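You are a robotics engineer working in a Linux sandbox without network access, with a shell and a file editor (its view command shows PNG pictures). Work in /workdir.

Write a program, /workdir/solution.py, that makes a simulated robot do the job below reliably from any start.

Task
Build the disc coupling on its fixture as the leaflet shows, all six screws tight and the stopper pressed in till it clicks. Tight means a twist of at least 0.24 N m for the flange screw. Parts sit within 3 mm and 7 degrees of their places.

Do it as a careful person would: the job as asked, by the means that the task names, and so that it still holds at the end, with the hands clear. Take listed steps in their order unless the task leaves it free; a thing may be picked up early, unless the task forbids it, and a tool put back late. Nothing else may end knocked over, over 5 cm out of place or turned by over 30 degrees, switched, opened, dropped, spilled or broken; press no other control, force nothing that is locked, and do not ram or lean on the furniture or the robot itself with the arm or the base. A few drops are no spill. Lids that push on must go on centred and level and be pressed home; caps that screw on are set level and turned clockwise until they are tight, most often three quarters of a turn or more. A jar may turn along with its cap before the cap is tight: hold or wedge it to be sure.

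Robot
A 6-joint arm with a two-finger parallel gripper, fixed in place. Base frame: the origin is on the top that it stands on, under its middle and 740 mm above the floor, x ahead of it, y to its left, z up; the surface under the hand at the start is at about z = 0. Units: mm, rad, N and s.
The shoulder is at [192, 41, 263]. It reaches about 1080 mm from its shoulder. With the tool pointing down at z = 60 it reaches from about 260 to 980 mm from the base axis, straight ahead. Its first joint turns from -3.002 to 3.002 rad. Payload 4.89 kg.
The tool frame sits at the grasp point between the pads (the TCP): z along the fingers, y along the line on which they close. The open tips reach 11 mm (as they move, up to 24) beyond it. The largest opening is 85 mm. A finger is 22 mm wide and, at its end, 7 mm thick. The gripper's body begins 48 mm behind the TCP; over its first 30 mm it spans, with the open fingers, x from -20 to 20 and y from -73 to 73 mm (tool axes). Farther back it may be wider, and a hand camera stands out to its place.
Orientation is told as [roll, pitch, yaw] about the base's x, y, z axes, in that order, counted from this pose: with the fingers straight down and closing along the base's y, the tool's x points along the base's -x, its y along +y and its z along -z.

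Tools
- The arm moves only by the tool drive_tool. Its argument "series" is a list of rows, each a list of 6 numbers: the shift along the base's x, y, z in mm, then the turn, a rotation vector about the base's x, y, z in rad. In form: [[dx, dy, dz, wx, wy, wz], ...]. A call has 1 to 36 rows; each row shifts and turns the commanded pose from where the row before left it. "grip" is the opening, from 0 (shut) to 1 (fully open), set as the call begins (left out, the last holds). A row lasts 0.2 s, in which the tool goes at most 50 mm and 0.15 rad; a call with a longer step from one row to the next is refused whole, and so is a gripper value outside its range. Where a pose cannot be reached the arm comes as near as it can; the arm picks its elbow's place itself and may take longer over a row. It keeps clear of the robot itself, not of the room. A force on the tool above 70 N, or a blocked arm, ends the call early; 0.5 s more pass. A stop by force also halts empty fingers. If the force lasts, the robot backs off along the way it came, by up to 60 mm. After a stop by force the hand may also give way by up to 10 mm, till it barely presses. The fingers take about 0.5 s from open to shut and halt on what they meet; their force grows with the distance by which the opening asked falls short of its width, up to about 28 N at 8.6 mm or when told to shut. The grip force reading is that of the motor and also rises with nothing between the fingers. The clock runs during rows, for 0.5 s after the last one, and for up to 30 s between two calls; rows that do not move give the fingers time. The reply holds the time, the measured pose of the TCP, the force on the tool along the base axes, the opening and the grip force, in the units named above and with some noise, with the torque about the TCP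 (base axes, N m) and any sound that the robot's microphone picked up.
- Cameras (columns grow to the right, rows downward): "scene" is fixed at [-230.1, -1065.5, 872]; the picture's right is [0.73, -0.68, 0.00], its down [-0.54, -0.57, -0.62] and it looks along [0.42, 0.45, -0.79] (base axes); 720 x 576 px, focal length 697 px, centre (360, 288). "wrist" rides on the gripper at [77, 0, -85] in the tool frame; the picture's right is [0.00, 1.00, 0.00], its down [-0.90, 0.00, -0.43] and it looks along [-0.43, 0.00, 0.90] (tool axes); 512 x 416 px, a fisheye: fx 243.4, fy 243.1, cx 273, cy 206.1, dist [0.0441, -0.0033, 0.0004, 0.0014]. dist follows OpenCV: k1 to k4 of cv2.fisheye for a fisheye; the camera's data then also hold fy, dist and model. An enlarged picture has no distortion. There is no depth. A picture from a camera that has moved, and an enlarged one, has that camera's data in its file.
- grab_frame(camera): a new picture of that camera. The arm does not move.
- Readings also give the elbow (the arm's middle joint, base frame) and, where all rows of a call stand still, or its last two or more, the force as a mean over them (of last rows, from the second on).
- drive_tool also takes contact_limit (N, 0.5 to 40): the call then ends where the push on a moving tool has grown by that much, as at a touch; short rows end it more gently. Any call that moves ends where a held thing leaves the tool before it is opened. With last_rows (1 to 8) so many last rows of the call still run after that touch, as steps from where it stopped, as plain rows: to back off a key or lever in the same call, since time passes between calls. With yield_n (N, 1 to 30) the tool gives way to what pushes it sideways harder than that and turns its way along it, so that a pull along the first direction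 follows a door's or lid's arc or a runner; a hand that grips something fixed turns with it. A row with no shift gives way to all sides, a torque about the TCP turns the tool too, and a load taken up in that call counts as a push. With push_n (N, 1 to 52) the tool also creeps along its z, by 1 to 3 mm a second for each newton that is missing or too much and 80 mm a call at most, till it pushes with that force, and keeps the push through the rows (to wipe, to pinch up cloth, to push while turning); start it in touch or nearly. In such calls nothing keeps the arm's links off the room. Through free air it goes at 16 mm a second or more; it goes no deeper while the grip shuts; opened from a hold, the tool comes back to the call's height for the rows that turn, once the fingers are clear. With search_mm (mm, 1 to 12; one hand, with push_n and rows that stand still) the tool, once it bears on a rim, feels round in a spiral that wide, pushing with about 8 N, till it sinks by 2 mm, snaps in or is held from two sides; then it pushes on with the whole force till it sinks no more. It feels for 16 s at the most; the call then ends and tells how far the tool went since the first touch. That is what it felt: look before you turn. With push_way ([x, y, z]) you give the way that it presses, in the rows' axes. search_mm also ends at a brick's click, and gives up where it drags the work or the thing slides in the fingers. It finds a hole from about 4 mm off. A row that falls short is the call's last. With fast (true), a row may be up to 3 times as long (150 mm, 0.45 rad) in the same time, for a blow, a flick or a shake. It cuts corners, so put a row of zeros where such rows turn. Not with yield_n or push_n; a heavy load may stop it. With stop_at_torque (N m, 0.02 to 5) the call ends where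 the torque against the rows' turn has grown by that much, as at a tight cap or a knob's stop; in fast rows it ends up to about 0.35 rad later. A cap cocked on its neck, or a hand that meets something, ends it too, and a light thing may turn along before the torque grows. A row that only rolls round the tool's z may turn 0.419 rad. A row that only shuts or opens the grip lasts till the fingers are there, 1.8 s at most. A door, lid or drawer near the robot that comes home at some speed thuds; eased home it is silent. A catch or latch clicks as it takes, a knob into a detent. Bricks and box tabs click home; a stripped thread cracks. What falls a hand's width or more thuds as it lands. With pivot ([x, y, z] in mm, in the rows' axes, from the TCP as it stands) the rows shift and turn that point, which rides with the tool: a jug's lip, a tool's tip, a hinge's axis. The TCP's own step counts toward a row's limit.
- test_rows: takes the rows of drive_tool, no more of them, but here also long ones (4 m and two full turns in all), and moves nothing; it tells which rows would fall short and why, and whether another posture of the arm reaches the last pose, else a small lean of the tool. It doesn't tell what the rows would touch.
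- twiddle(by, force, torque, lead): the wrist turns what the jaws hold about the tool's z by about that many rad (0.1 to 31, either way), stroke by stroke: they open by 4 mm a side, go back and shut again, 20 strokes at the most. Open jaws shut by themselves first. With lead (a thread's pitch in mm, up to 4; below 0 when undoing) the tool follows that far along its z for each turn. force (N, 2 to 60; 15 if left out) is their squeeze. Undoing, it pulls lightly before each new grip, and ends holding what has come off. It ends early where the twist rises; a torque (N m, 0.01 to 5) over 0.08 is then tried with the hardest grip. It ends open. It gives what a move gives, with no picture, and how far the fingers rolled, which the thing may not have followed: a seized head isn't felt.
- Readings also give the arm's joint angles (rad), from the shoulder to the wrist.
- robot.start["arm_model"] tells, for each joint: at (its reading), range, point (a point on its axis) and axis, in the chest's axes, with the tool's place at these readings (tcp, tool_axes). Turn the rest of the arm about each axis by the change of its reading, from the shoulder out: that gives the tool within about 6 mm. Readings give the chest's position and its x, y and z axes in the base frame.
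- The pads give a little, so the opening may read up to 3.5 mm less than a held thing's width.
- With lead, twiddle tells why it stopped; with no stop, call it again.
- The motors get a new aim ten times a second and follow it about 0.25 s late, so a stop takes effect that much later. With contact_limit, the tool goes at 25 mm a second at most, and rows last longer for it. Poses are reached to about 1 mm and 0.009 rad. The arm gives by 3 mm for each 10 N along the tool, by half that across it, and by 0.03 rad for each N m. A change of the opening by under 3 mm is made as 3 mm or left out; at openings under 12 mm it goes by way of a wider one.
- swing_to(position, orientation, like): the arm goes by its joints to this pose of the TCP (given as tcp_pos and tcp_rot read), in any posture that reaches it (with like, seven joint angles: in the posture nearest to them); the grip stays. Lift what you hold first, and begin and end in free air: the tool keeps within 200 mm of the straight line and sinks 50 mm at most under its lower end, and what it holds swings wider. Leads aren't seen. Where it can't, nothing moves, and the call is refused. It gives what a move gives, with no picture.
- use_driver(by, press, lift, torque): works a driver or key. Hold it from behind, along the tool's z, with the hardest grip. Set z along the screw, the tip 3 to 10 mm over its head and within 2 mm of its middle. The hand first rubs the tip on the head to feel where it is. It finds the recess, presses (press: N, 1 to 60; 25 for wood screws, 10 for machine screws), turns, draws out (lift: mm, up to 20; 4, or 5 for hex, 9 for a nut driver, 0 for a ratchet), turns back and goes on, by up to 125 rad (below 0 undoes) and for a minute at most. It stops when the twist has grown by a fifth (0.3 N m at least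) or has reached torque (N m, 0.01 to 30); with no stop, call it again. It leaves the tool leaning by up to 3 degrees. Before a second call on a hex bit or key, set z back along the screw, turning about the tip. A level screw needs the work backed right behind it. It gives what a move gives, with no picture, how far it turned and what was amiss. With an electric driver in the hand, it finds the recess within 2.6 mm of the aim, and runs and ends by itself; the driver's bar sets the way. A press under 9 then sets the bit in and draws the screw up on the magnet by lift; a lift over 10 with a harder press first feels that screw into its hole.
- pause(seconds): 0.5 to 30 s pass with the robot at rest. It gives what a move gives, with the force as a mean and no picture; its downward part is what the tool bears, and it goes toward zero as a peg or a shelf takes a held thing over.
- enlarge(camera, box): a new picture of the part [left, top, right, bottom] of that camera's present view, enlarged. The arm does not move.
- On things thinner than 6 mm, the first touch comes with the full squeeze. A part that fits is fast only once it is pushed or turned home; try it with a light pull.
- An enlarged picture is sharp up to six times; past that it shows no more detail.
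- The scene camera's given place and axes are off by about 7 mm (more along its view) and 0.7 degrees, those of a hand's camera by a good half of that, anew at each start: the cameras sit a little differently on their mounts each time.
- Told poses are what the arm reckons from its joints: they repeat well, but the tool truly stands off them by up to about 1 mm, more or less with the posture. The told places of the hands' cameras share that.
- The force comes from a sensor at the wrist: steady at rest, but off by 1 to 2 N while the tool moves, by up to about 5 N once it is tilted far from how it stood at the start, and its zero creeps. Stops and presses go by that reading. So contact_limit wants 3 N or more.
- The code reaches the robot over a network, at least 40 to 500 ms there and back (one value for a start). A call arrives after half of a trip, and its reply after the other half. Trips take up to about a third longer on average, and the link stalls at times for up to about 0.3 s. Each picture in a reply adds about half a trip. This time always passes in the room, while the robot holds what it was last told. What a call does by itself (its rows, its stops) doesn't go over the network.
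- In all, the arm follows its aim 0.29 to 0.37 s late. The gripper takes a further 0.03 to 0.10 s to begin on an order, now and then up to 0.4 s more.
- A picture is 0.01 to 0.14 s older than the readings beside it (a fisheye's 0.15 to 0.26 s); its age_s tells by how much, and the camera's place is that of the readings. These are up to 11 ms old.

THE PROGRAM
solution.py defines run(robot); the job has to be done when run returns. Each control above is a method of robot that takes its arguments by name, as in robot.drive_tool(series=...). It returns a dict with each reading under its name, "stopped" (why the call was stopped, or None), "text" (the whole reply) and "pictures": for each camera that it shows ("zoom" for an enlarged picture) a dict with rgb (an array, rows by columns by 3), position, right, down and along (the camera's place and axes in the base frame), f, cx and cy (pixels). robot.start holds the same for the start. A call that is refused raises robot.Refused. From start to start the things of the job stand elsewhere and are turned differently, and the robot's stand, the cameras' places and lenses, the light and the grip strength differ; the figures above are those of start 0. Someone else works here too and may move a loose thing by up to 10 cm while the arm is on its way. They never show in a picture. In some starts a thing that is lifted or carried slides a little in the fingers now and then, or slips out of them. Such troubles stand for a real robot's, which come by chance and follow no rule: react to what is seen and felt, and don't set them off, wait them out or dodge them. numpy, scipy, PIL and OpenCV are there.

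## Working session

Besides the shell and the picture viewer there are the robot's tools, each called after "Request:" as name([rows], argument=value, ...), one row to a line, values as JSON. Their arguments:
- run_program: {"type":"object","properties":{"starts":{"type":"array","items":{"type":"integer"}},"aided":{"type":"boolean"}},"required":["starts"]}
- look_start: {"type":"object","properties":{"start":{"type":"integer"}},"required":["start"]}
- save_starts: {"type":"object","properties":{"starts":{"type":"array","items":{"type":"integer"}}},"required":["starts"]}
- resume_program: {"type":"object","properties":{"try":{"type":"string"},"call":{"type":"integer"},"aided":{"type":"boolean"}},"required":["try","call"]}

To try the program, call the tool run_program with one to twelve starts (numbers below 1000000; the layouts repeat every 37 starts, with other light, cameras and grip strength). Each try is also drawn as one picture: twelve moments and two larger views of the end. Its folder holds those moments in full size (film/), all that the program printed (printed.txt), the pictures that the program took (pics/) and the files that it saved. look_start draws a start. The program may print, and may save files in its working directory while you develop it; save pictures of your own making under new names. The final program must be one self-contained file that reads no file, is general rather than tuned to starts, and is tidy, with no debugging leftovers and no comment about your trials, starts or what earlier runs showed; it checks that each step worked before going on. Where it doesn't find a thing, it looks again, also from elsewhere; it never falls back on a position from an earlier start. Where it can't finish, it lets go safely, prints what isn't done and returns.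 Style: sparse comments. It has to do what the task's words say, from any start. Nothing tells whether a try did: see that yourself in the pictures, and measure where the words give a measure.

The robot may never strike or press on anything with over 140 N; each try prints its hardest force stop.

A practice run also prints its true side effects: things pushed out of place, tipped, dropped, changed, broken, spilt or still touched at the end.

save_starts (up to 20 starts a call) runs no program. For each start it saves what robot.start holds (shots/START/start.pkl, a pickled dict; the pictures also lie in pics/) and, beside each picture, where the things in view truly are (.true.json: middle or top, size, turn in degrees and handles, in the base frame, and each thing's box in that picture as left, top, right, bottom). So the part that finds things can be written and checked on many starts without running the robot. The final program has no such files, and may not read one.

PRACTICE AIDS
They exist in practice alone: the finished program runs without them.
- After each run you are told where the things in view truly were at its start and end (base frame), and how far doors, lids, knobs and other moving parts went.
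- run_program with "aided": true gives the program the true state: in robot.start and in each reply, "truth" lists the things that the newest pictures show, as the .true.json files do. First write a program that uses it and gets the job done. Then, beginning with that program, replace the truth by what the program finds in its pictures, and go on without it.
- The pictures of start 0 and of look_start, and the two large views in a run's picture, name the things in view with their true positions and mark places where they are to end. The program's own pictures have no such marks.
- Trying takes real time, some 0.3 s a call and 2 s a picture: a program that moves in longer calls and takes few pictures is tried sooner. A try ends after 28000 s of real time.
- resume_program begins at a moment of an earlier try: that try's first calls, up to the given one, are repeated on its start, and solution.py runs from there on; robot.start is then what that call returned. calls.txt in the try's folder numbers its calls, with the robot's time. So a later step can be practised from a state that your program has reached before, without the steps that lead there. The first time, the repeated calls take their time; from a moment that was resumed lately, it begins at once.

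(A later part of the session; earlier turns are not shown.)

Request:
run_program(starts=[151,159,160,167,170,141,142,143,144,145,148,155], aided=true)

```text
start 151: the program ran to its end; ended at 2608 s after 1162 calls; force stops 0; side effects: cp bush on the floor; picture: runs/029_start151/film.png
truly, at the start (base frame, mm): thick lobed hub middle [339.0, -228.0, 16.0], turned 112.0 degrees; flex disc middle [637.0, -122.0, 6.0], turned -62.0 degrees; thin lobed hub middle [508.0, -72.0, 16.0], turned -47.0 degrees; spacer bush middle [843.0, -377.0, 8.0], turned -1.0 degrees; spacer bush middle [789.0, -177.0, 8.0], turned 132.0 degrees; spacer bush middle [719.0, -199.0, 8.0], turned -68.0 degrees; spacer bush middle [592.0, -396.0, 8.0], turned -99.0 degrees; spacer bush middle [718.0, -351.0, 8.0], turned -121.0 degrees; spacer bush middle [673.0, -216.0, 8.0], turned -138.0 degrees; flange screw middle [491.0, -183.0, 7.0], turned 136.0 degrees; flange screw middle [776.0, -580.0, 7.0], turned -83.0 degrees; flange screw middle [509.0, -313.0, 7.0], turned 99.0 degrees; flange screw middle [782.0, -398.0, 7.0], turned -75.0 degrees; flange screw middle [540.0, -407.0, 7.0], turned -65.0 degrees; flange screw middle [925.0, -315.0, 7.0], turned -85.0 degrees; bore stopper middle [480.0, -273.0, 9.0], turned 57.0 degrees
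truly, at the end (base frame, mm): thick lobed hub middle [608.0, -241.0, 36.0], turned -164.0 degrees; flex disc middle [609.0, -240.0, 42.0], turned -44.0 degrees; thin lobed hub middle [508.0, -72.0, 16.0], turned -47.0 degrees; spacer bush middle [599.0, -206.0, 53.0], turned 58.0 degrees; spacer bush middle [618.0, -273.0, 39.0], turned -134.0 degrees; spacer bush middle [585.0, -265.0, 53.0], turned -98.0 degrees; flange screw middle [411.0, -340.0, 18.0], turned -143.0 degrees; flange screw middle [776.0, -580.0, 7.0], turned -83.0 degrees; flange screw middle [574.0, -232.0, 42.0], turned 154.0 degrees; flange screw middle [632.0, -215.0, 42.0], turned -27.0 degrees; flange screw middle [618.0, -274.0, 42.0], turned -109.0 degrees; flange screw middle [925.0, -315.0, 7.0], turned -85.0 degrees; bore stopper middle [480.0, -273.0, 9.0], turned 57.0 degrees; screw block middle [789.0, -276.0, 12.0], turned -44.0 degrees; red hex key middle [868.0, -456.0, 60.0], turned -43.0 degrees; leaflet middle [855.0, -36.0, 133.0], turned -45.0 degrees
fitting a thick hub: the thick hub slipped from the fingers
drop thick hub [ 139. -159.   50.]
fitting a thick hub: the thick hub slipped from the fingers
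drop bush [-66.  43.  62.]
fitting a bush: the bush slipped from the fingers
fitting a disc: the disc slipped from the fingers
drop disc [36. 61. 68.]
fitting a disc: the disc slipped from the fingers
drop screw [  51. -121.  119.]
fitting a screw: the screw slipped from the fingers
drop key [-96. 190.  50.]
tightening a screw: the arm did not get to its place
drop bush [30.  2. 79.]
fitting a bush: the bush slipped from the fingers
drop bush [190.  31.  80.]
fitting a bush: the bush slipped from the fingers
fitting a bush: the fingers missed the bush
putting the key away: the hand cannot get at the key
putting the key away: the hand cannot get at the key
putting the key away: the hand cannot get at the key
drop key [-60. 230.  71.]
putting the key away: the key slipped from the fingers
fitting a bush: the bush is not where it was
GAVE UP bush fitting a bush failed
Not done: fitting a bush failed
Not done: 1 x bush not fitted
Not done: 1 x thin hub not fitted
Not done: 1 x stopper not fitted
Not done: 3 x screw not fitted
Not done: 3 screws not tight
calls 1162, robot 2608 s, real 5224 s

start 159: the program ran to its end; ended at 1500 s after 898 calls; force stops 0; side effects: none; picture: runs/029_start159/film.png
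truly, at the start (base frame, mm): thick lobed hub middle [82.0, -402.0, 16.0], turned -68.0 degrees; flex disc middle [324.0, -610.0, 6.0], turned -79.0 degrees; thin lobed hub middle [318.0, -440.0, 16.0], turned -86.0 degrees; spacer bush middle [50.0, -795.0, 8.0], turned 22.0 degrees; spacer bush middle [392.0, -691.0, 8.0], turned 130.0 degrees; spacer bush middle [81.0, -577.0, 8.0], turned 51.0 degrees; spacer bush middle [169.0, -516.0, 8.0], turned 115.0 degrees; spacer bush middle [310.0, -898.0, 8.0], turned 69.0 degrees; spacer bush middle [120.0, -929.0, 8.0], turned 110.0 degrees; flange screw middle [44.0, -670.0, 7.0], turned 150.0 degrees; flange screw middle [3.0, -730.0, 7.0], turned 40.0 degrees; flange screw middle [233.0, -728.0, 7.0], turned -87.0 degrees; flange screw middle [-28.0, -795.0, 7.0], turned 153.0 degrees; flange screw middle [140.0, -761.0, 7.0], turned -86.0 degrees; flange screw middle [226.0, -453.0, 7.0], turned -40.0 degrees; bore stopper middle [196.0, -886.0, 9.0], turned 98.0 degrees
truly, at the end (base frame, mm): thick lobed hub middle [211.0, -600.0, 36.0], turned -91.0 degrees; flex disc middle [210.0, -601.0, 42.0], turned -91.0 degrees; thin lobed hub middle [210.0, -602.0, 74.0], turned -151.0 degrees; spacer bush middle [192.0, -631.0, 39.0], turned 98.0 degrees; spacer bush middle [227.0, -632.0, 53.0], turned -23.0 degrees; flange screw middle [232.0, -516.0, 7.0], turned -147.0 degrees; flange screw middle [175.0, -600.0, 60.0], turned -62.0 degrees; flange screw middle [245.0, -601.0, 42.0], turned -34.0 degrees; flange screw middle [194.0, -570.0, 42.0], turned 107.0 degrees; flange screw middle [192.0, -630.0, 42.0], turned -178.0 degrees; flange screw middle [228.0, -571.0, 60.0], turned 30.0 degrees; bore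 stopper middle [210.0, -602.0, 92.0], turned 97.0 degrees; red hex key middle [206.0, -798.0, 60.0], turned -63.0 degrees; screw block middle [312.0, -754.0, 12.0], turned -90.0 degrees; key block middle [206.0, -798.0, 21.0], turned -76.0 degrees; leaflet middle [525.0, -600.0, 133.0], turned -91.0 degrees
drop bush [-149.   71.   82.]
fitting a bush: the bush slipped from the fingers
drop bush [ 91. -25.  61.]
fitting a bush: the bush slipped from the fingers
drop bush [ 18. -30.  82.]
fitting a bush: the bush slipped from the fingers
drop bush [ 18. -30.  81.]
fitting a bush: the bush slipped from the fingers
drop screw [  1.  74. 117.]
fitting a screw: the screw slipped from the fingers
drop screw [28. 34. 95.]
fitting a screw: the screw slipped from the fingers
drop screw [ 54. 104.  75.]
fitting a screw: the screw slipped from the fingers
drop key [  9. 106.  70.]
tightening a screw: the key slipped from the fingers
tightening a screw: the rack is not where it was
drop screw [-18. -30. 109.]
fitting a screw: the screw slipped from the fingers
fitting a screw: the hand cannot get at the screw
fitting a screw: the hand cannot get at the screw
fitting a screw: the hand cannot get at the screw
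fitting a screw: the hand cannot get at the screw
fitting a screw: the hand cannot get at the screw
fitting a screw: the hand cannot get at the screw
fitting a screw: the hand cannot get at the screw
fitting a screw: the hand cannot get at the screw
fitting a screw: the hand cannot get at the screw
GAVE UP screw fitting a screw failed
drop key [-21. -36. 105.]
tightening a screw: the key slipped from the fingers
The coupling is built.
calls 898, robot 1500 s, real 2374 s

start 160: the program ran to its end; ended at 2098 s after 1261 calls; force stops 0; side effects: none; picture: runs/029_start160/film.png
truly, at the start (base frame, mm): thick lobed hub middle [162.0, -417.0, 16.0], turned -2.0 degrees; flex disc middle [345.0, -625.0, 6.0], turned -90.0 degrees; thin lobed hub middle [344.0, -464.0, 16.0], turned 158.0 degrees; spacer bush middle [107.0, -970.0, 8.0], turned -26.0 degrees; spacer bush middle [128.0, -827.0, 8.0], turned 138.0 degrees; spacer bush middle [134.0, -503.0, 8.0], turned -27.0 degrees; spacer bush middle [141.0, -596.0, 8.0], turned -59.0 degrees; spacer bush middle [173.0, -909.0, 8.0], turned -146.0 degrees; spacer bush middle [165.0, -732.0, 8.0], turned 0.0 degrees; flange screw middle [398.0, -858.0, 7.0], turned 32.0 degrees; flange screw middle [263.0, -684.0, 12.0], turned -59.0 degrees; flange screw middle [207.0, -801.0, 7.0], turned -52.0 degrees; flange screw middle [143.0, -689.0, 7.0], turned 3.0 degrees; flange screw middle [94.0, -674.0, 7.0], turned 58.0 degrees; flange screw middle [382.0, -697.0, 7.0], turned 66.0 degrees; bore stopper middle [28.0, -750.0, 9.0], turned -98.0 degrees
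truly, at the end (base frame, mm): thick lobed hub middle [210.0, -649.0, 36.0], turned 31.0 degrees; flex disc middle [208.0, -653.0, 48.0], turned 136.0 degrees; thin lobed hub middle [344.0, -464.0, 16.0], turned 158.0 degrees; spacer bush middle [107.0, -970.0, 8.0], turned -26.0 degrees; spacer bush middle [183.0, -677.0, 43.0], turned -16.0 degrees; spacer bush middle [245.0, -649.0, 39.0], turned -46.0 degrees; spacer bush middle [173.0, -909.0, 8.0], turned -146.0 degrees; spacer bush middle [165.0, -733.0, 8.0], turned 0.0 degrees; flange screw middle [384.0, -795.0, 7.0], turned -128.0 degrees; flange screw middle [27.0, -638.0, 9.0], turned 89.0 degrees; flange screw middle [243.0, -663.0, 47.0], turned -91.0 degrees; flange screw middle [58.0, -638.0, 9.0], turned 89.0 degrees; flange screw middle [196.0, -621.0, 51.0], turned 107.0 degrees; flange screw middle [-47.0, -540.0, 7.0], turned -73.0 degrees; bore stopper middle [28.0, -750.0, 9.0], turned -98.0 degrees; red hex key middle [233.0, -980.0, 54.0], turned 77.0 degrees
drop bush [17. 32. 44.]
fitting a bush: the bush slipped from the fingers
drop bush [18. 31. 44.]
fitting a bush: the bush slipped from the fingers
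drop bush [18. 31. 44.]
fitting a bush: the bush slipped from the fingers
drop bush [17. 31. 61.]
fitting a bush: the bush slipped from the fingers
drop disc [-67.  10.  75.]
fitting a disc: the disc slipped from the fingers
drop screw [53. 39. 92.]
fitting a screw: the screw slipped from the fingers
drop screw [17. 32. 94.]
fitting a screw: the screw slipped from the fingers
drop screw [-155.   54.   90.]
fitting a screw: the screw slipped from the fingers
drop screw [-155.  188.   70.]
fitting a screw: the screw slipped from the fingers
fitting a screw: the screw slipped from the fingers
GAVE UP screw fitting a screw failed
drop key [-82. 194.  48.]
tightening a screw: the key slipped from the fingers
tightening a screw: the hand cannot get at the key
tightening a screw: the hand cannot get at the key
tightening a screw: the hand cannot get at the key
tightening a screw: the hand cannot get at the key
tightening a screw: the hand cannot get at the key
tightening a screw: the hand cannot get at the key
tightening a screw: the hand cannot get at the key
tightening a screw: the hand cannot get at the key
Not done: tightening a screw failed
Not done: 3 x bush not fitted
Not done: 1 x thin hub not fitted
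Not done: 1 x stopper not fitted
Not done: 3 x screw not fitted
Not done: 6 screws not tight
calls 1261, robot 2098 s, real 4702 s

start 167: the program ran to its end; ended at 2445 s after 1062 calls; force stops 0; side effects: none; picture: runs/029_start167/film.png
truly, at the start (base frame, mm): thick lobed hub middle [411.0, -238.0, 16.0], turned 150.0 degrees; flex disc middle [686.0, -198.0, 6.0], turned -45.0 degrees; thin lobed hub middle [496.0, -106.0, 16.0], turned 47.0 degrees; spacer bush middle [771.0, -219.0, 8.0], turned 36.0 degrees; spacer bush middle [894.0, -332.0, 8.0], turned 107.0 degrees; spacer bush middle [949.0, -423.0, 8.0], turned -32.0 degrees; spacer bush middle [574.0, -364.0, 8.0], turned -178.0 degrees; spacer bush middle [649.0, -388.0, 8.0], turned 40.0 degrees; spacer bush middle [504.0, -418.0, 8.0], turned -160.0 degrees; flange screw middle [631.0, -75.0, 7.0], turned -31.0 degrees; flange screw middle [743.0, -256.0, 7.0], turned -31.0 degrees; flange screw middle [574.0, -209.0, 7.0], turned -130.0 degrees; flange screw middle [723.0, -292.0, 7.0], turned -171.0 degrees; flange screw middle [754.0, -396.0, 7.0], turned 129.0 degrees; flange screw middle [587.0, -526.0, 7.0], turned -71.0 degrees; bore stopper middle [795.0, -568.0, 9.0], turned 42.0 degrees
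truly, at the end (base frame, mm): thick lobed hub middle [608.0, -311.0, 36.0], turned -164.0 degrees; flex disc middle [608.0, -311.0, 42.0], turned -44.0 degrees; thin lobed hub middle [496.0, -106.0, 16.0], turned 47.0 degrees; spacer bush middle [452.0, -424.0, 8.0], turned -122.0 degrees; spacer bush middle [574.0, -364.0, 8.0], turned -178.0 degrees; spacer bush middle [453.0, -424.0, 24.0], turned -33.0 degrees; flange screw middle [510.0, -162.0, 18.0], turned -82.0 degrees; flange screw middle [743.0, -256.0, 7.0], turned -31.0 degrees; flange screw middle [574.0, -302.0, 42.0], turned 177.0 degrees; flange screw middle [723.0, -292.0, 7.0], turned -171.0 degrees; flange screw middle [618.0, -344.0, 42.0], turned 163.0 degrees; flange screw middle [632.0, -286.0, 42.0], turned 79.0 degrees; bore stopper middle [795.0, -568.0, 9.0], turned 42.0 degrees; screw block middle [790.0, -348.0, 12.0], turned -45.0 degrees; red hex key middle [750.0, -381.0, 25.0], turned -17.0 degrees; leaflet middle [847.0, -98.0, 133.0], turned -44.0 degrees
drop thick hub [  13. -114.   57.]
fitting a thick hub: the thick hub slipped from the fingers
drop bush [ 17. -31.  44.]
fitting a bush: the bush slipped from the fingers
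fitting a bush: the bush had to be put down
drop bush [-110.  124.   81.]
fitting a bush: the bush slipped from the fingers
drop bush [146. -33.  62.]
fitting a bush: the bush slipped from the fingers
drop bush [124. -44.  61.]
fitting a bush: the bush slipped from the fingers
fitting a bush: the bush had to be put down
fitting a bush: the bush had to be put down
fitting a bush: the bush is not where it was
drop disc [-102.  -13.   57.]
fitting a disc: the disc slipped from the fingers
drop screw [-174. -151.   94.]
fitting a screw: the screw slipped from the fingers
drop screw [-20. 129.  89.]
fitting a screw: the screw slipped from the fingers
drop key [-63. 240.  60.]
tightening a screw: the key slipped from the fingers
tightening a screw: there is no room for the fingers at the key
tightening a screw: there is no room for the fingers at the key
tightening a screw: the hand cannot get at the key
tightening a screw: the hand cannot get at the key
tightening a screw: the hand cannot get at the key
drop key [-60.  53.  72.]
tightening a screw: the key slipped from the fingers
Not done: tightening a screw failed
Not done: 3 x bush not fitted
Not done: 1 x thin hub not fitted
Not done: 1 x stopper not fitted
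Not done: 3 x screw not fitted
Not done: 6 screws not tight
calls 1062, robot 2445 s, real 5132 s

start 170: the program did not end by itself; ended at 519 s after 278 calls; force stops 0; side effects: none; picture: runs/029_start170/film.png
truly, at the start (base frame, mm): thick lobed hub middle [130.0, -433.0, 16.0], turned 180.0 degrees; flex disc middle [315.0, -531.0, 6.0], turned -68.0 degrees; thin lobed hub middle [302.0, -358.0, 16.0], turned 100.0 degrees; spacer bush middle [207.0, -832.0, 8.0], turned 36.0 degrees; spacer bush middle [147.0, -537.0, 8.0], turned 84.0 degrees; spacer bush middle [55.0, -779.0, 8.0], turned -61.0 degrees; spacer bush middle [173.0, -898.0, 8.0], turned -131.0 degrees; spacer bush middle [22.0, -705.0, 8.0], turned 46.0 degrees; spacer bush middle [106.0, -590.0, 8.0], turned -96.0 degrees; flange screw middle [117.0, -827.0, 7.0], turned -52.0 degrees; flange screw middle [199.0, -698.0, 7.0], turned 109.0 degrees; flange screw middle [362.0, -877.0, 7.0], turned -97.0 degrees; flange screw middle [114.0, -642.0, 7.0], turned -164.0 degrees; flange screw middle [72.0, -539.0, 7.0], turned 121.0 degrees; flange screw middle [317.0, -665.0, 7.0], turned -86.0 degrees; bore stopper middle [402.0, -797.0, 9.0], turned -164.0 degrees
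truly, at the end (base frame, mm): thick lobed hub middle [210.0, -600.0, 36.0], turned 150.0 degrees; flex disc middle [315.0, -531.0, 6.0], turned -68.0 degrees; thin lobed hub middle [302.0, -358.0, 16.0], turned 100.0 degrees; spacer bush middle [193.0, -570.0, 39.0], turned 37.0 degrees; spacer bush middle [147.0, -537.0, 8.0], turned 84.0 degrees; spacer bush middle [-20.0, -611.0, 8.0], turned -143.0 degrees; spacer bush middle [193.0, -631.0, 39.0], turned -146.0 degrees; spacer bush middle [168.0, -714.0, 10.0], turned -107.0 degrees; spacer bush middle [245.0, -600.0, 39.0], turned -107.0 degrees; flange screw middle [117.0, -827.0, 7.0], turned -52.0 degrees; flange screw middle [217.0, -708.0, 7.0], turned -22.0 degrees; flange screw middle [362.0, -877.0, 7.0], turned -97.0 degrees; flange screw middle [113.0, -641.0, 7.0], turned -164.0 degrees; flange screw middle [72.0, -539.0, 7.0], turned 121.0 degrees; flange screw middle [317.0, -665.0, 7.0], turned -86.0 degrees; bore stopper middle [402.0, -797.0, 9.0], turned -164.0 degrees
fitting a bush: the bush is not where it was
drop bush [-35.  -0.  81.]
fitting a bush: the bush slipped from the fingers
fitting a bush: the bush had to be put down
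drop bush [77. 53. 81.]
fitting a bush: the bush slipped from the fingers

start 141: the program ran to its end; ended at 2186 s after 1034 calls; force stops 0; side effects: cp bush on the floor; picture: runs/029_start141/film.png
truly, at the start (base frame, mm): thick lobed hub middle [361.0, -204.0, 16.0], turned -142.0 degrees; flex disc middle [717.0, -231.0, 6.0], turned -38.0 degrees; thin lobed hub middle [580.0, -108.0, 16.0], turned -10.0 degrees; spacer bush middle [913.0, -360.0, 8.0], turned 25.0 degrees; spacer bush middle [490.0, -229.0, 8.0], turned 54.0 degrees; spacer bush middle [758.0, -523.0, 8.0], turned 62.0 degrees; spacer bush middle [545.0, -255.0, 8.0], turned 11.0 degrees; spacer bush middle [430.0, -262.0, 8.0], turned -59.0 degrees; spacer bush middle [853.0, -614.0, 8.0], turned 172.0 degrees; flange screw middle [686.0, -351.0, 7.0], turned 142.0 degrees; flange screw middle [764.0, -425.0, 7.0], turned -47.0 degrees; flange screw middle [814.0, -254.0, 7.0], turned 16.0 degrees; flange screw middle [683.0, -653.0, 7.0], turned -135.0 degrees; flange screw middle [717.0, -566.0, 7.0], turned -164.0 degrees; flange screw middle [561.0, -348.0, 11.0], turned -70.0 degrees; bore stopper middle [649.0, -503.0, 9.0], turned 61.0 degrees
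truly, at the end (base frame, mm): thick lobed hub middle [608.0, -312.0, 36.0], turned -166.0 degrees; flex disc middle [609.0, -311.0, 42.0], turned -46.0 degrees; thin lobed hub middle [580.0, -108.0, 16.0], turned -10.0 degrees; spacer bush middle [601.0, -277.0, 53.0], turned 98.0 degrees; spacer bush middle [574.0, -301.0, 39.0], turned 69.0 degrees; spacer bush middle [617.0, -345.0, 39.0], turned 2.0 degrees; spacer bush middle [645.0, -300.0, 56.0], turned -66.0 degrees; flange screw middle [633.0, -287.0, 42.0], turned 54.0 degrees; flange screw middle [574.0, -302.0, 42.0], turned 61.0 degrees; flange screw middle [814.0, -254.0, 7.0], turned 16.0 degrees; flange screw middle [556.0, -285.0, 16.0], turned 5.0 degrees; flange screw middle [717.0, -566.0, 7.0], turned -164.0 degrees; flange screw middle [616.0, -345.0, 42.0], turned -139.0 degrees; bore stopper middle [649.0, -503.0, 9.0], turned 61.0 degrees; red hex key middle [776.0, -364.0, 60.0], turned 0.0 degrees; key block middle [881.0, -460.0, 21.0], turned -36.0 degrees
drop bush [  90. -161.   81.]
fitting a bush: the bush slipped from the fingers
drop disc [30.  4. 73.]
fitting a disc: the disc slipped from the fingers
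drop screw [120.  48. 115.]
fitting a screw: the screw slipped from the fingers
drop screw [-18. 176.  92.]
fitting a screw: the screw slipped from the fingers
drop screw [ 28. -12.  92.]
fitting a screw: the screw slipped from the fingers
drop key [-112.  188.   51.]
tightening a screw: the arm did not get to its place
drop bush [-17. -30.  58.]
fitting a bush: the bush slipped from the fingers
fitting a bush: the bush had to be put down
drop bush [ 24. -30.  80.]
fitting a bush: the bush slipped from the fingers
fitting a bush: the bush is not where it was
fitting a bush: the fingers missed the bush
GAVE UP bush fitting a bush failed
Not done: fitting a bush failed
Not done: 2 x bush not fitted
Not done: 1 x thin hub not fitted
Not done: 1 x stopper not fitted
Not done: 3 x screw not fitted
Not done: 3 screws not tight
calls 1034, robot 2186 s, real 5157 s

start 142: the program ran to its end; ended at 2381 s after 1086 calls; force stops 0; side effects: none; picture: runs/029_start142/film.png
truly, at the start (base frame, mm): thick lobed hub middle [181.0, -273.0, 16.0], turned 138.0 degrees; flex disc middle [322.0, -375.0, 6.0], turned -179.0 degrees; thin lobed hub middle [351.0, -243.0, 16.0], turned -95.0 degrees; spacer bush middle [178.0, -565.0, 8.0], turned -44.0 degrees; spacer bush middle [9.0, -574.0, 8.0], turned 10.0 degrees; spacer bush middle [399.0, -425.0, 8.0], turned -1.0 degrees; spacer bush middle [279.0, -637.0, 8.0], turned 141.0 degrees; spacer bush middle [181.0, -672.0, 8.0], turned 39.0 degrees; spacer bush middle [149.0, -774.0, 8.0], turned 32.0 degrees; flange screw middle [101.0, -818.0, 7.0], turned -120.0 degrees; flange screw middle [54.0, -532.0, 7.0], turned -170.0 degrees; flange screw middle [133.0, -609.0, 7.0], turned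 84.0 degrees; flange screw middle [116.0, -527.0, 7.0], turned 92.0 degrees; flange screw middle [226.0, -703.0, 7.0], turned 144.0 degrees; flange screw middle [363.0, -540.0, 7.0], turned -39.0 degrees; bore stopper middle [450.0, -655.0, 9.0], turned -132.0 degrees
truly, at the end (base frame, mm): thick lobed hub middle [260.0, -501.0, 36.0], turned 150.0 degrees; flex disc middle [260.0, -500.0, 42.0], turned -90.0 degrees; thin lobed hub middle [351.0, -243.0, 16.0], turned -95.0 degrees; spacer bush middle [277.0, -531.0, 53.0], turned -82.0 degrees; spacer bush middle [114.0, -1061.0, 10.0], turned -95.0 degrees; spacer bush middle [243.0, -470.0, 39.0], turned -46.0 degrees; spacer bush middle [295.0, -500.0, 39.0], turned 171.0 degrees; spacer bush middle [243.0, -531.0, 39.0], turned -18.0 degrees; spacer bush middle [277.0, -470.0, 53.0], turned 55.0 degrees; flange screw middle [243.0, -470.0, 42.0], turned 171.0 degrees; flange screw middle [54.0, -532.0, 7.0], turned -170.0 degrees; flange screw middle [133.0, -609.0, 7.0], turned 84.0 degrees; flange screw middle [295.0, -500.0, 42.0], turned 5.0 degrees; flange screw middle [225.0, -703.0, 7.0], turned 143.0 degrees; flange screw middle [242.0, -530.0, 42.0], turned -86.0 degrees; bore stopper middle [450.0, -655.0, 9.0], turned -132.0 degrees
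drop thick hub [-33.  63.  69.]
fitting a thick hub: the thick hub slipped from the fingers
drop disc [ -4. -14.  74.]
fitting a disc: the disc slipped from the fingers
drop key [-95. 247.  69.]
tightening a screw: the key slipped from the fingers
tightening a screw: there is no room for the fingers at the key
tightening a screw: the key slipped from the fingers
tightening a screw: there is no room for the fingers at the key
drop key [154. 225.  60.]
tightening a screw: the key slipped from the fingers
drop bush [20. 36. 81.]
fitting a bush: the bush slipped from the fingers
fitting a bush: the bush is not where it was
putting the key away: the hand cannot get at the key
fitting a bush: the hand cannot get at the bush
drop bush [-18.  30.  58.]
fitting a bush: the bush slipped from the fingers
GAVE UP bush fitting a bush failed
Not done: fitting a bush failed
Not done: 1 x bush not fitted
Not done: 1 x thin hub not fitted
Not done: 1 x stopper not fitted
Not done: 3 x screw not fitted
Not done: 3 screws not tight
calls 1086, robot 2381 s, real 5284 s

start 143: the program ran to its end; ended at 1357 s after 880 calls; force stops 0; side effects: none; picture: runs/029_start143/film.png
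truly, at the start (base frame, mm): thick lobed hub middle [145.0, -338.0, 16.0], turned -101.0 degrees; flex disc middle [324.0, -615.0, 6.0], turned -114.0 degrees; thin lobed hub middle [316.0, -385.0, 16.0], turned -167.0 degrees; spacer bush middle [134.0, -529.0, 8.0], turned 117.0 degrees; spacer bush middle [194.0, -870.0, 8.0], turned 63.0 degrees; spacer bush middle [77.0, -567.0, 8.0], turned 162.0 degrees; spacer bush middle [57.0, -514.0, 8.0], turned -162.0 degrees; spacer bush middle [214.0, -701.0, 8.0], turned 168.0 degrees; spacer bush middle [86.0, -901.0, 8.0], turned 148.0 degrees; flange screw middle [244.0, -493.0, 7.0], turned -167.0 degrees; flange screw middle [176.0, -829.0, 7.0], turned 161.0 degrees; flange screw middle [27.0, -739.0, 7.0], turned 178.0 degrees; flange screw middle [171.0, -483.0, 7.0], turned -146.0 degrees; flange screw middle [393.0, -785.0, 7.0], turned 43.0 degrees; flange screw middle [147.0, -744.0, 7.0], turned 52.0 degrees; bore stopper middle [115.0, -649.0, 9.0], turned 19.0 degrees
truly, at the end (base frame, mm): thick lobed hub middle [210.0, -600.0, 36.0], turned -91.0 degrees; flex disc middle [210.0, -601.0, 42.0], turned -91.0 degrees; thin lobed hub middle [210.0, -602.0, 74.0], turned -151.0 degrees; flange screw middle [193.0, -570.0, 42.0], turned 131.0 degrees; flange screw middle [228.0, -571.0, 60.0], turned 78.0 degrees; flange screw middle [227.0, -631.0, 60.0], turned -124.0 degrees; flange screw middle [245.0, -601.0, 42.0], turned -17.0 degrees; flange screw middle [175.0, -600.0, 60.0], turned 146.0 degrees; flange screw middle [192.0, -630.0, 42.0], turned -150.0 degrees; bore stopper middle [243.0, -815.0, 9.0], turned 167.0 degrees; red hex key middle [281.0, -901.0, 60.0], turned -125.0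 degrees; key block middle [280.0, -902.0, 21.0], turned -111.0 degrees; screw block middle [313.0, -755.0, 12.0], turned -90.0 degrees; leaflet middle [529.0, -630.0, 133.0], turned -90.0 degrees
drop thick hub [-18.  23.  66.]
fitting a thick hub: the thick hub slipped from the fingers
drop screw [75. 68. 76.]
fitting a screw: the screw slipped from the fingers
drop screw [ 26. 225.  72.]
fitting a screw: the screw slipped from the fingers
drop screw [39. 94. 76.]
fitting a screw: the screw slipped from the fingers
drop screw [17. 32. 91.]
fitting a screw: the screw slipped from the fingers
drop key [-72. 232.  55.]
tightening a screw: the key slipped from the fingers
drop key [ 36. 100.  57.]
tightening a screw: the key slipped from the fingers
fitting a bush: the bush is not where it was
drop thin hub [-73. -64.  68.]
fitting a thin hub: the thin hub slipped from the fingers
drop stopper [96. 49. 75.]
fitting a stopper: the stopper slipped from the fingers
drop stopper [ 33.  18. 102.]
fitting a stopper: the stopper slipped from the fingers
fitting a stopper: the hand cannot get at the stopper
fitting a stopper: the hand cannot get at the stopper
fitting a stopper: the hand cannot get at the stopper
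fitting a stopper: the hand cannot get at the stopper
fitting a stopper: the hand cannot get at the stopper
fitting a stopper: the hand cannot get at the stopper
fitting a stopper: the hand cannot get at the stopper
GAVE UP stopper fitting a stopper failed
Not done: fitting a stopper failed
Not done: 1 x stopper not fitted
calls 880, robot 1357 s, real 2724 s

start 144: the program ran to its end; ended at 4178 s after 2209 calls; force stops 0; side effects: none; picture: runs/029_start144/film.png
truly, at the start (base frame, mm): thick lobed hub middle [342.0, -405.0, 16.0], turned -58.0 degrees; flex disc middle [5.0, -577.0, 6.0], turned 31.0 degrees; thin lobed hub middle [341.0, -230.0, 16.0], turned 156.0 degrees; spacer bush middle [104.0, -532.0, 8.0], turned -13.0 degrees; spacer bush middle [174.0, -389.0, 8.0], turned -18.0 degrees; spacer bush middle [101.0, -581.0, 8.0], turned -129.0 degrees; spacer bush middle [189.0, -736.0, 8.0], turned -88.0 degrees; spacer bush middle [396.0, -549.0, 8.0], turned -103.0 degrees; spacer bush middle [368.0, -761.0, 8.0], turned -44.0 degrees; flange screw middle [182.0, -847.0, 7.0], turned -82.0 degrees; flange screw middle [384.0, -693.0, 7.0], turned -107.0 degrees; flange screw middle [180.0, -640.0, 7.0], turned -51.0 degrees; flange screw middle [167.0, -330.0, 7.0], turned 97.0 degrees; flange screw middle [257.0, -576.0, 7.0], turned -9.0 degrees; flange screw middle [333.0, -521.0, 7.0], turned 157.0 degrees; bore stopper middle [115.0, -735.0, 9.0], turned 30.0 degrees
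truly, at the end (base frame, mm): thick lobed hub middle [210.0, -500.0, 36.0], turned -92.0 degrees; flex disc middle [210.0, -500.0, 42.0], turned 29.0 degrees; thin lobed hub middle [341.0, -230.0, 16.0], turned 156.0 degrees; spacer bush middle [163.0, -151.0, 9.0], turned 91.0 degrees; spacer bush middle [175.0, -499.0, 53.0], turned -133.0 degrees; spacer bush middle [191.0, -530.0, 39.0], turned -111.0 degrees; spacer bush middle [229.0, -470.0, 53.0], turned -60.0 degrees; flange screw middle [199.0, -508.0, 56.0], turned -65.0 degrees; flange screw middle [71.0, -507.0, 7.0], turned 99.0 degrees; flange screw middle [193.0, -470.0, 42.0], turned -11.0 degrees; flange screw middle [30.0, -447.0, 7.0], turned -64.0 degrees; flange screw middle [245.0, -501.0, 42.0], turned -11.0 degrees; flange screw middle [191.0, -530.0, 42.0], turned 59.0 degrees; bore stopper middle [115.0, -735.0, 9.0], turned 30.0 degrees; red hex key middle [334.0, -603.0, 60.0], turned 90.0 degrees; screw block middle [312.0, -653.0, 12.0], turned -90.0 degrees
drop thick hub [-83.  -9.  63.]
fitting a thick hub: the thick hub slipped from the fingers
drop bush [ 20. 192.  81.]
fitting a bush: the bush slipped from the fingers
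drop bush [ 32. -75.  81.]
fitting a bush: the bush slipped from the fingers
drop disc [189.  68.  48.]
fitting a disc: the disc slipped from the fingers
fitting a screw: the fingers met something at the screw
drop screw [ 39. 144.  94.]
fitting a screw: the screw slipped from the fingers
drop screw [ 31. 161. 120.]
fitting a screw: the screw slipped from the fingers
drop screw [17. 31. 98.]
fitting a screw: the screw slipped from the fingers
drop screw [  45. -143.  114.]
fitting a screw: the screw slipped from the fingers
fitting a screw: the screw slipped from the fingers
fitting a screw: the screw slipped from the fingers
GAVE UP screw fitting a screw failed
drop key [ 16. -38.  74.]
tightening a screw: the key slipped from the fingers
drop key [136. 115.  57.]
tightening a screw: the key slipped from the fingers
fitting a bush: there is no room for the fingers at the bush
fitting a bush: the bush is not where it was
fitting a bush: the bush is not where it was
fitting a bush: the hand cannot get at the bush
fitting a bush: the bush is not where it was
GAVE UP bush fitting a bush failed
Not done: fitting a bush failed
Not done: 1 x bush not fitted
Not done: 1 x thin hub not fitted
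Not done: 1 x stopper not fitted
Not done: 3 x screw not fitted
Not done: 3 screws not tight
calls 2209, robot 4178 s, real 8490 s

start 145: the program ran to its end; ended at 1705 s after 996 calls; force stops 0; side effects: none; picture: runs/029_start145/film.png
truly, at the start (base frame, mm): thick lobed hub middle [314.0, -248.0, 16.0], turned -144.0 degrees; flex disc middle [604.0, -134.0, 6.0], turned 124.0 degrees; thin lobed hub middle [384.0, 41.0, 16.0], turned -95.0 degrees; spacer bush middle [576.0, -472.0, 8.0], turned 68.0 degrees; spacer bush middle [667.0, -415.0, 8.0], turned 157.0 degrees; spacer bush middle [697.0, -558.0, 8.0], turned 54.0 degrees; spacer bush middle [449.0, -338.0, 8.0], turned -93.0 degrees; spacer bush middle [470.0, -288.0, 8.0], turned 98.0 degrees; spacer bush middle [521.0, -428.0, 8.0], turned 60.0 degrees; flange screw middle [425.0, -303.0, 7.0], turned -110.0 degrees; flange screw middle [741.0, -189.0, 7.0], turned -5.0 degrees; flange screw middle [647.0, -323.0, 7.0], turned -58.0 degrees; flange screw middle [559.0, -345.0, 7.0], turned -17.0 degrees; flange screw middle [425.0, -421.0, 7.0], turned -171.0 degrees; flange screw middle [797.0, -268.0, 7.0], turned 172.0 degrees; bore stopper middle [586.0, -265.0, 9.0], turned 123.0 degrees
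truly, at the end (base frame, mm): thick lobed hub middle [502.0, -205.0, 36.0], turned -165.0 degrees; flex disc middle [502.0, -206.0, 42.0], turned 75.0 degrees; thin lobed hub middle [503.0, -206.0, 74.0], turned -105.0 degrees; spacer bush middle [493.0, -172.0, 53.0], turned 151.0 degrees; spacer bush middle [468.0, -196.0, 39.0], turned 73.0 degrees; flange screw middle [511.0, -239.0, 42.0], turned -108.0 degrees; flange screw middle [468.0, -196.0, 42.0], turned -123.0 degrees; flange screw middle [477.0, -230.0, 60.0], turned -172.0 degrees; flange screw middle [536.0, -214.0, 60.0], turned 124.0 degrees; flange screw middle [493.0, -172.0, 60.0], turned -20.0 degrees; flange screw middle [527.0, -180.0, 42.0], turned 116.0 degrees; bore stopper middle [502.0, -206.0, 91.0], turned 124.0 degrees; screw block middle [684.0, -243.0, 12.0], turned -45.0 degrees; red hex key middle [732.0, -374.0, 60.0], turned 153.0 degrees; leaflet middle [749.0, -1.0, 133.0], turned -45.0 degrees; key block middle [732.0, -374.0, 21.0], turned -40.0 degrees
drop bush [68. 86. 82.]
fitting a bush: the bush slipped from the fingers
drop bush [103.  35.  61.]
fitting a bush: the bush slipped from the fingers
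drop bush [18. 30. 44.]
fitting a bush: the bush slipped from the fingers
drop bush [111. 165.  41.]
fitting a bush: the bush slipped from the fingers
drop disc [-77.  32.  57.]
fitting a disc: the disc slipped from the fingers
drop screw [ 47. 113.  91.]
fitting a screw: the screw slipped from the fingers
drop screw [-15. 164.  93.]
fitting a screw: the screw slipped from the fingers
drop screw [28. 26. 91.]
fitting a screw: the screw slipped from the fingers
drop screw [61. 13. 89.]
fitting a screw: the screw slipped from the fingers
drop key [-40. 117.  71.]
tightening a screw: the key slipped from the fingers
drop key [-40.  14.  72.]
tightening a screw: the key slipped from the fingers
tightening a screw: the fingers missed the key
tightening a screw: the rack is not where it was
fitting a bush: the bush slipped from the fingers
fitting a thin hub: there is no room for the fingers at the thin hub
drop thin hub [-56. -96.  76.]
fitting a thin hub: the thin hub slipped from the fingers
drop stopper [  1.   0. 102.]
fitting a stopper: the stopper slipped from the fingers
drop stopper [  1.   1. 100.]
fitting a stopper: the stopper slipped from the fingers
fitting a stopper: the hand cannot get at the stopper
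fitting a stopper: the hand cannot get at the stopper
fitting a stopper: the hand cannot get at the stopper
The coupling is built.
calls 996, robot 1705 s, real 3151 s

start 148: the program ran to its end; ended at 2832 s after 1394 calls; force stops 0; side effects: none; picture: runs/029_start148/film.png
truly, at the start (base frame, mm): thick lobed hub middle [116.0, -492.0, 16.0], turned -115.0 degrees; flex disc middle [394.0, -613.0, 6.0], turned -89.0 degrees; thin lobed hub middle [322.0, -387.0, 16.0], turned 75.0 degrees; spacer bush middle [248.0, -815.0, 8.0], turned -18.0 degrees; spacer bush middle [129.0, -809.0, 8.0], turned -124.0 degrees; spacer bush middle [245.0, -535.0, 8.0], turned -100.0 degrees; spacer bush middle [273.0, -750.0, 8.0], turned -147.0 degrees; spacer bush middle [428.0, -951.0, 8.0], turned -162.0 degrees; spacer bush middle [159.0, -764.0, 8.0], turned 65.0 degrees; flange screw middle [433.0, -712.0, 7.0], turned 110.0 degrees; flange screw middle [212.0, -816.0, 7.0], turned -21.0 degrees; flange screw middle [314.0, -615.0, 11.0], turned -62.0 degrees; flange screw middle [153.0, -682.0, 7.0], turned 123.0 degrees; flange screw middle [287.0, -951.0, 7.0], turned -26.0 degrees; flange screw middle [212.0, -745.0, 7.0], turned -116.0 degrees; bore stopper middle [90.0, -865.0, 9.0], turned -16.0 degrees
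truly, at the end (base frame, mm): thick lobed hub middle [261.0, -650.0, 36.0], turned -90.0 degrees; flex disc middle [261.0, -650.0, 42.0], turned 30.0 degrees; thin lobed hub middle [322.0, -387.0, 16.0], turned 75.0 degrees; spacer bush middle [279.0, -620.0, 53.0], turned -108.0 degrees; spacer bush middle [226.0, -650.0, 53.0], turned -102.0 degrees; spacer bush middle [174.0, -719.0, 9.0], turned -39.0 degrees; flange screw middle [243.0, -680.0, 42.0], turned -167.0 degrees; flange screw middle [212.0, -816.0, 7.0], turned -21.0 degrees; flange screw middle [182.0, -710.0, 7.0], turned -129.0 degrees; flange screw middle [243.0, -620.0, 42.0], turned -87.0 degrees; flange screw middle [287.0, -951.0, 7.0], turned -26.0 degrees; flange screw middle [295.0, -650.0, 42.0], turned 38.0 degrees; bore stopper middle [90.0, -865.0, 9.0], turned -16.0 degrees; screw block middle [362.0, -804.0, 12.0], turned -90.0 degrees; leaflet middle [564.0, -683.0, 133.0], turned -88.0 degrees; red hex key middle [340.0, -939.0, 60.0], turned -104.0 degrees
drop bush [59. 42. 62.]
fitting a bush: the bush slipped from the fingers
drop bush [-12.  99.  81.]
fitting a bush: the bush slipped from the fingers
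drop bush [-12. 100.  62.]
fitting a bush: the bush slipped from the fingers
drop bush [-34.  -0.  62.]
fitting a bush: the bush slipped from the fingers
drop disc [-70.   0.  67.]
fitting a disc: the disc slipped from the fingers
drop screw [154. -33.  89.]
fitting a screw: the screw slipped from the fingers
drop screw [79. 17. 91.]
fitting a screw: the screw slipped from the fingers
drop key [-37.  71. 106.]
tightening a screw: the key slipped from the fingers
drop key [ 10. -27. 105.]
tightening a screw: the key slipped from the fingers
fitting a bush: the fingers missed the bush
fitting a bush: the fingers met something at the screw
fitting a bush: the bush is not where it was
fitting a bush: the hand cannot get at the bush
fitting a bush: the hand cannot get at the bush
fitting a bush: the bush is not where it was
fitting a bush: the fingers missed the bush
GAVE UP bush fitting a bush failed
Not done: fitting a bush failed
Not done: 1 x bush not fitted
Not done: 1 x thin hub not fitted
Not done: 1 x stopper not fitted
Not done: 3 x screw not fitted
Not done: 3 screws not tight
calls 1394, robot 2832 s, real 5794 s

start 155: the program ran to its end; ended at 1771 s after 935 calls; force stops 0; side effects: none; picture: runs/029_start155/film.png
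truly, at the start (base frame, mm): thick lobed hub middle [416.0, -292.0, 16.0], turned -152.0 degrees; flex disc middle [760.0, -267.0, 6.0], turned -50.0 degrees; thin lobed hub middle [608.0, -114.0, 16.0], turned 148.0 degrees; spacer bush middle [754.0, -529.0, 8.0], turned -10.0 degrees; spacer bush middle [806.0, -555.0, 8.0], turned 111.0 degrees; spacer bush middle [595.0, -345.0, 8.0], turned -47.0 degrees; spacer bush middle [655.0, -458.0, 8.0], turned 103.0 degrees; spacer bush middle [802.0, -722.0, 8.0], turned 93.0 degrees; spacer bush middle [703.0, -716.0, 8.0], turned 38.0 degrees; flange screw middle [822.0, -334.0, 7.0], turned -36.0 degrees; flange screw middle [779.0, -400.0, 7.0], turned -32.0 degrees; flange screw middle [962.0, -401.0, 7.0], turned -36.0 degrees; flange screw middle [572.0, -265.0, 7.0], turned 21.0 degrees; flange screw middle [546.0, -467.0, 7.0], turned -69.0 degrees; flange screw middle [910.0, -355.0, 7.0], turned 60.0 degrees; bore stopper middle [637.0, -619.0, 9.0], turned -164.0 degrees
truly, at the end (base frame, mm): thick lobed hub middle [679.0, -382.0, 36.0], turned -165.0 degrees; flex disc middle [679.0, -382.0, 42.0], turned -45.0 degrees; thin lobed hub middle [678.0, -383.0, 74.0], turned 135.0 degrees; spacer bush middle [713.0, -391.0, 53.0], turned 20.0 degrees; spacer bush middle [688.0, -416.0, 39.0], turned -63.0 degrees; flange screw middle [670.0, -348.0, 60.0], turned -3.0 degrees; flange screw middle [654.0, -407.0, 60.0], turned -146.0 degrees; flange screw middle [688.0, -416.0, 42.0], turned -134.0 degrees; flange screw middle [645.0, -373.0, 42.0], turned 11.0 degrees; flange screw middle [703.0, -357.0, 42.0], turned 11.0 degrees; flange screw middle [713.0, -391.0, 60.0], turned -28.0 degrees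; bore stopper middle [600.0, -596.0, 9.0], turned 35.0 degrees; screw block middle [866.0, -405.0, 12.0], turned -55.0 degrees; leaflet middle [930.0, -191.0, 133.0], turned -45.0 degrees; red hex key middle [911.0, -575.0, 60.0], turned 143.0 degrees; key block middle [910.0, -574.0, 21.0], turned -24.0 degrees
drop disc [-55. -14.  74.]
fitting a disc: the disc slipped from the fingers
drop key [-67. 198.  48.]
tightening a screw: the key slipped from the fingers
drop key [-50. 223. 119.]
tightening a screw: the key slipped from the fingers
drop thin hub [-110. -164.   59.]
fitting a thin hub: the thin hub slipped from the fingers
fitting a screw: there is no room for the fingers at the screw
drop screw [ -48. -127.   52.]
fitting a screw: the screw slipped from the fingers
drop screw [-18. -35. 126.]
fitting a screw: the screw slipped from the fingers
fitting a screw: the screw slipped from the fingers
drop screw [-24. -45. 148.]
fitting a screw: the screw slipped from the fingers
fitting a screw: there is no room for the fingers at the screw
fitting a screw: there is no room for the fingers at the screw
drop stopper [164. 116. 102.]
fitting a stopper: the stopper slipped from the fingers
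fitting a stopper: the hand cannot get at the stopper
fitting a stopper: the hand cannot get at the stopper
fitting a stopper: the hand cannot get at the stopper
fitting a stopper: the stopper is not where it was
fitting a stopper: the stopper is not where it was
fitting a stopper: the stopper is not where it was
fitting a stopper: the stopper is not where it was
fitting a stopper: the hand cannot get at the stopper
GAVE UP stopper fitting a stopper failed
Not done: fitting a stopper failed
Not done: 1 x stopper not fitted
calls 935, robot 1772 s, real 4236 s
```

```bash
cd /workdir; ls; ls runs 2>/dev/null | tail -5; wc -l src/*
```

```text
__pycache__
dev
pics
runs
shots
solution.py
src
start0
v
029_start155
029_start159
029_start160
029_start167
029_start170
   253 src/a_geom.py
   250 src/b_shapes.py
   247 src/c_vision.py
   142 src/d_arm.py
   393 src/e_survey.py
   327 src/f_plan.py
   453 src/g_bench.py
   396 src/h_job.py
  2461 total
```

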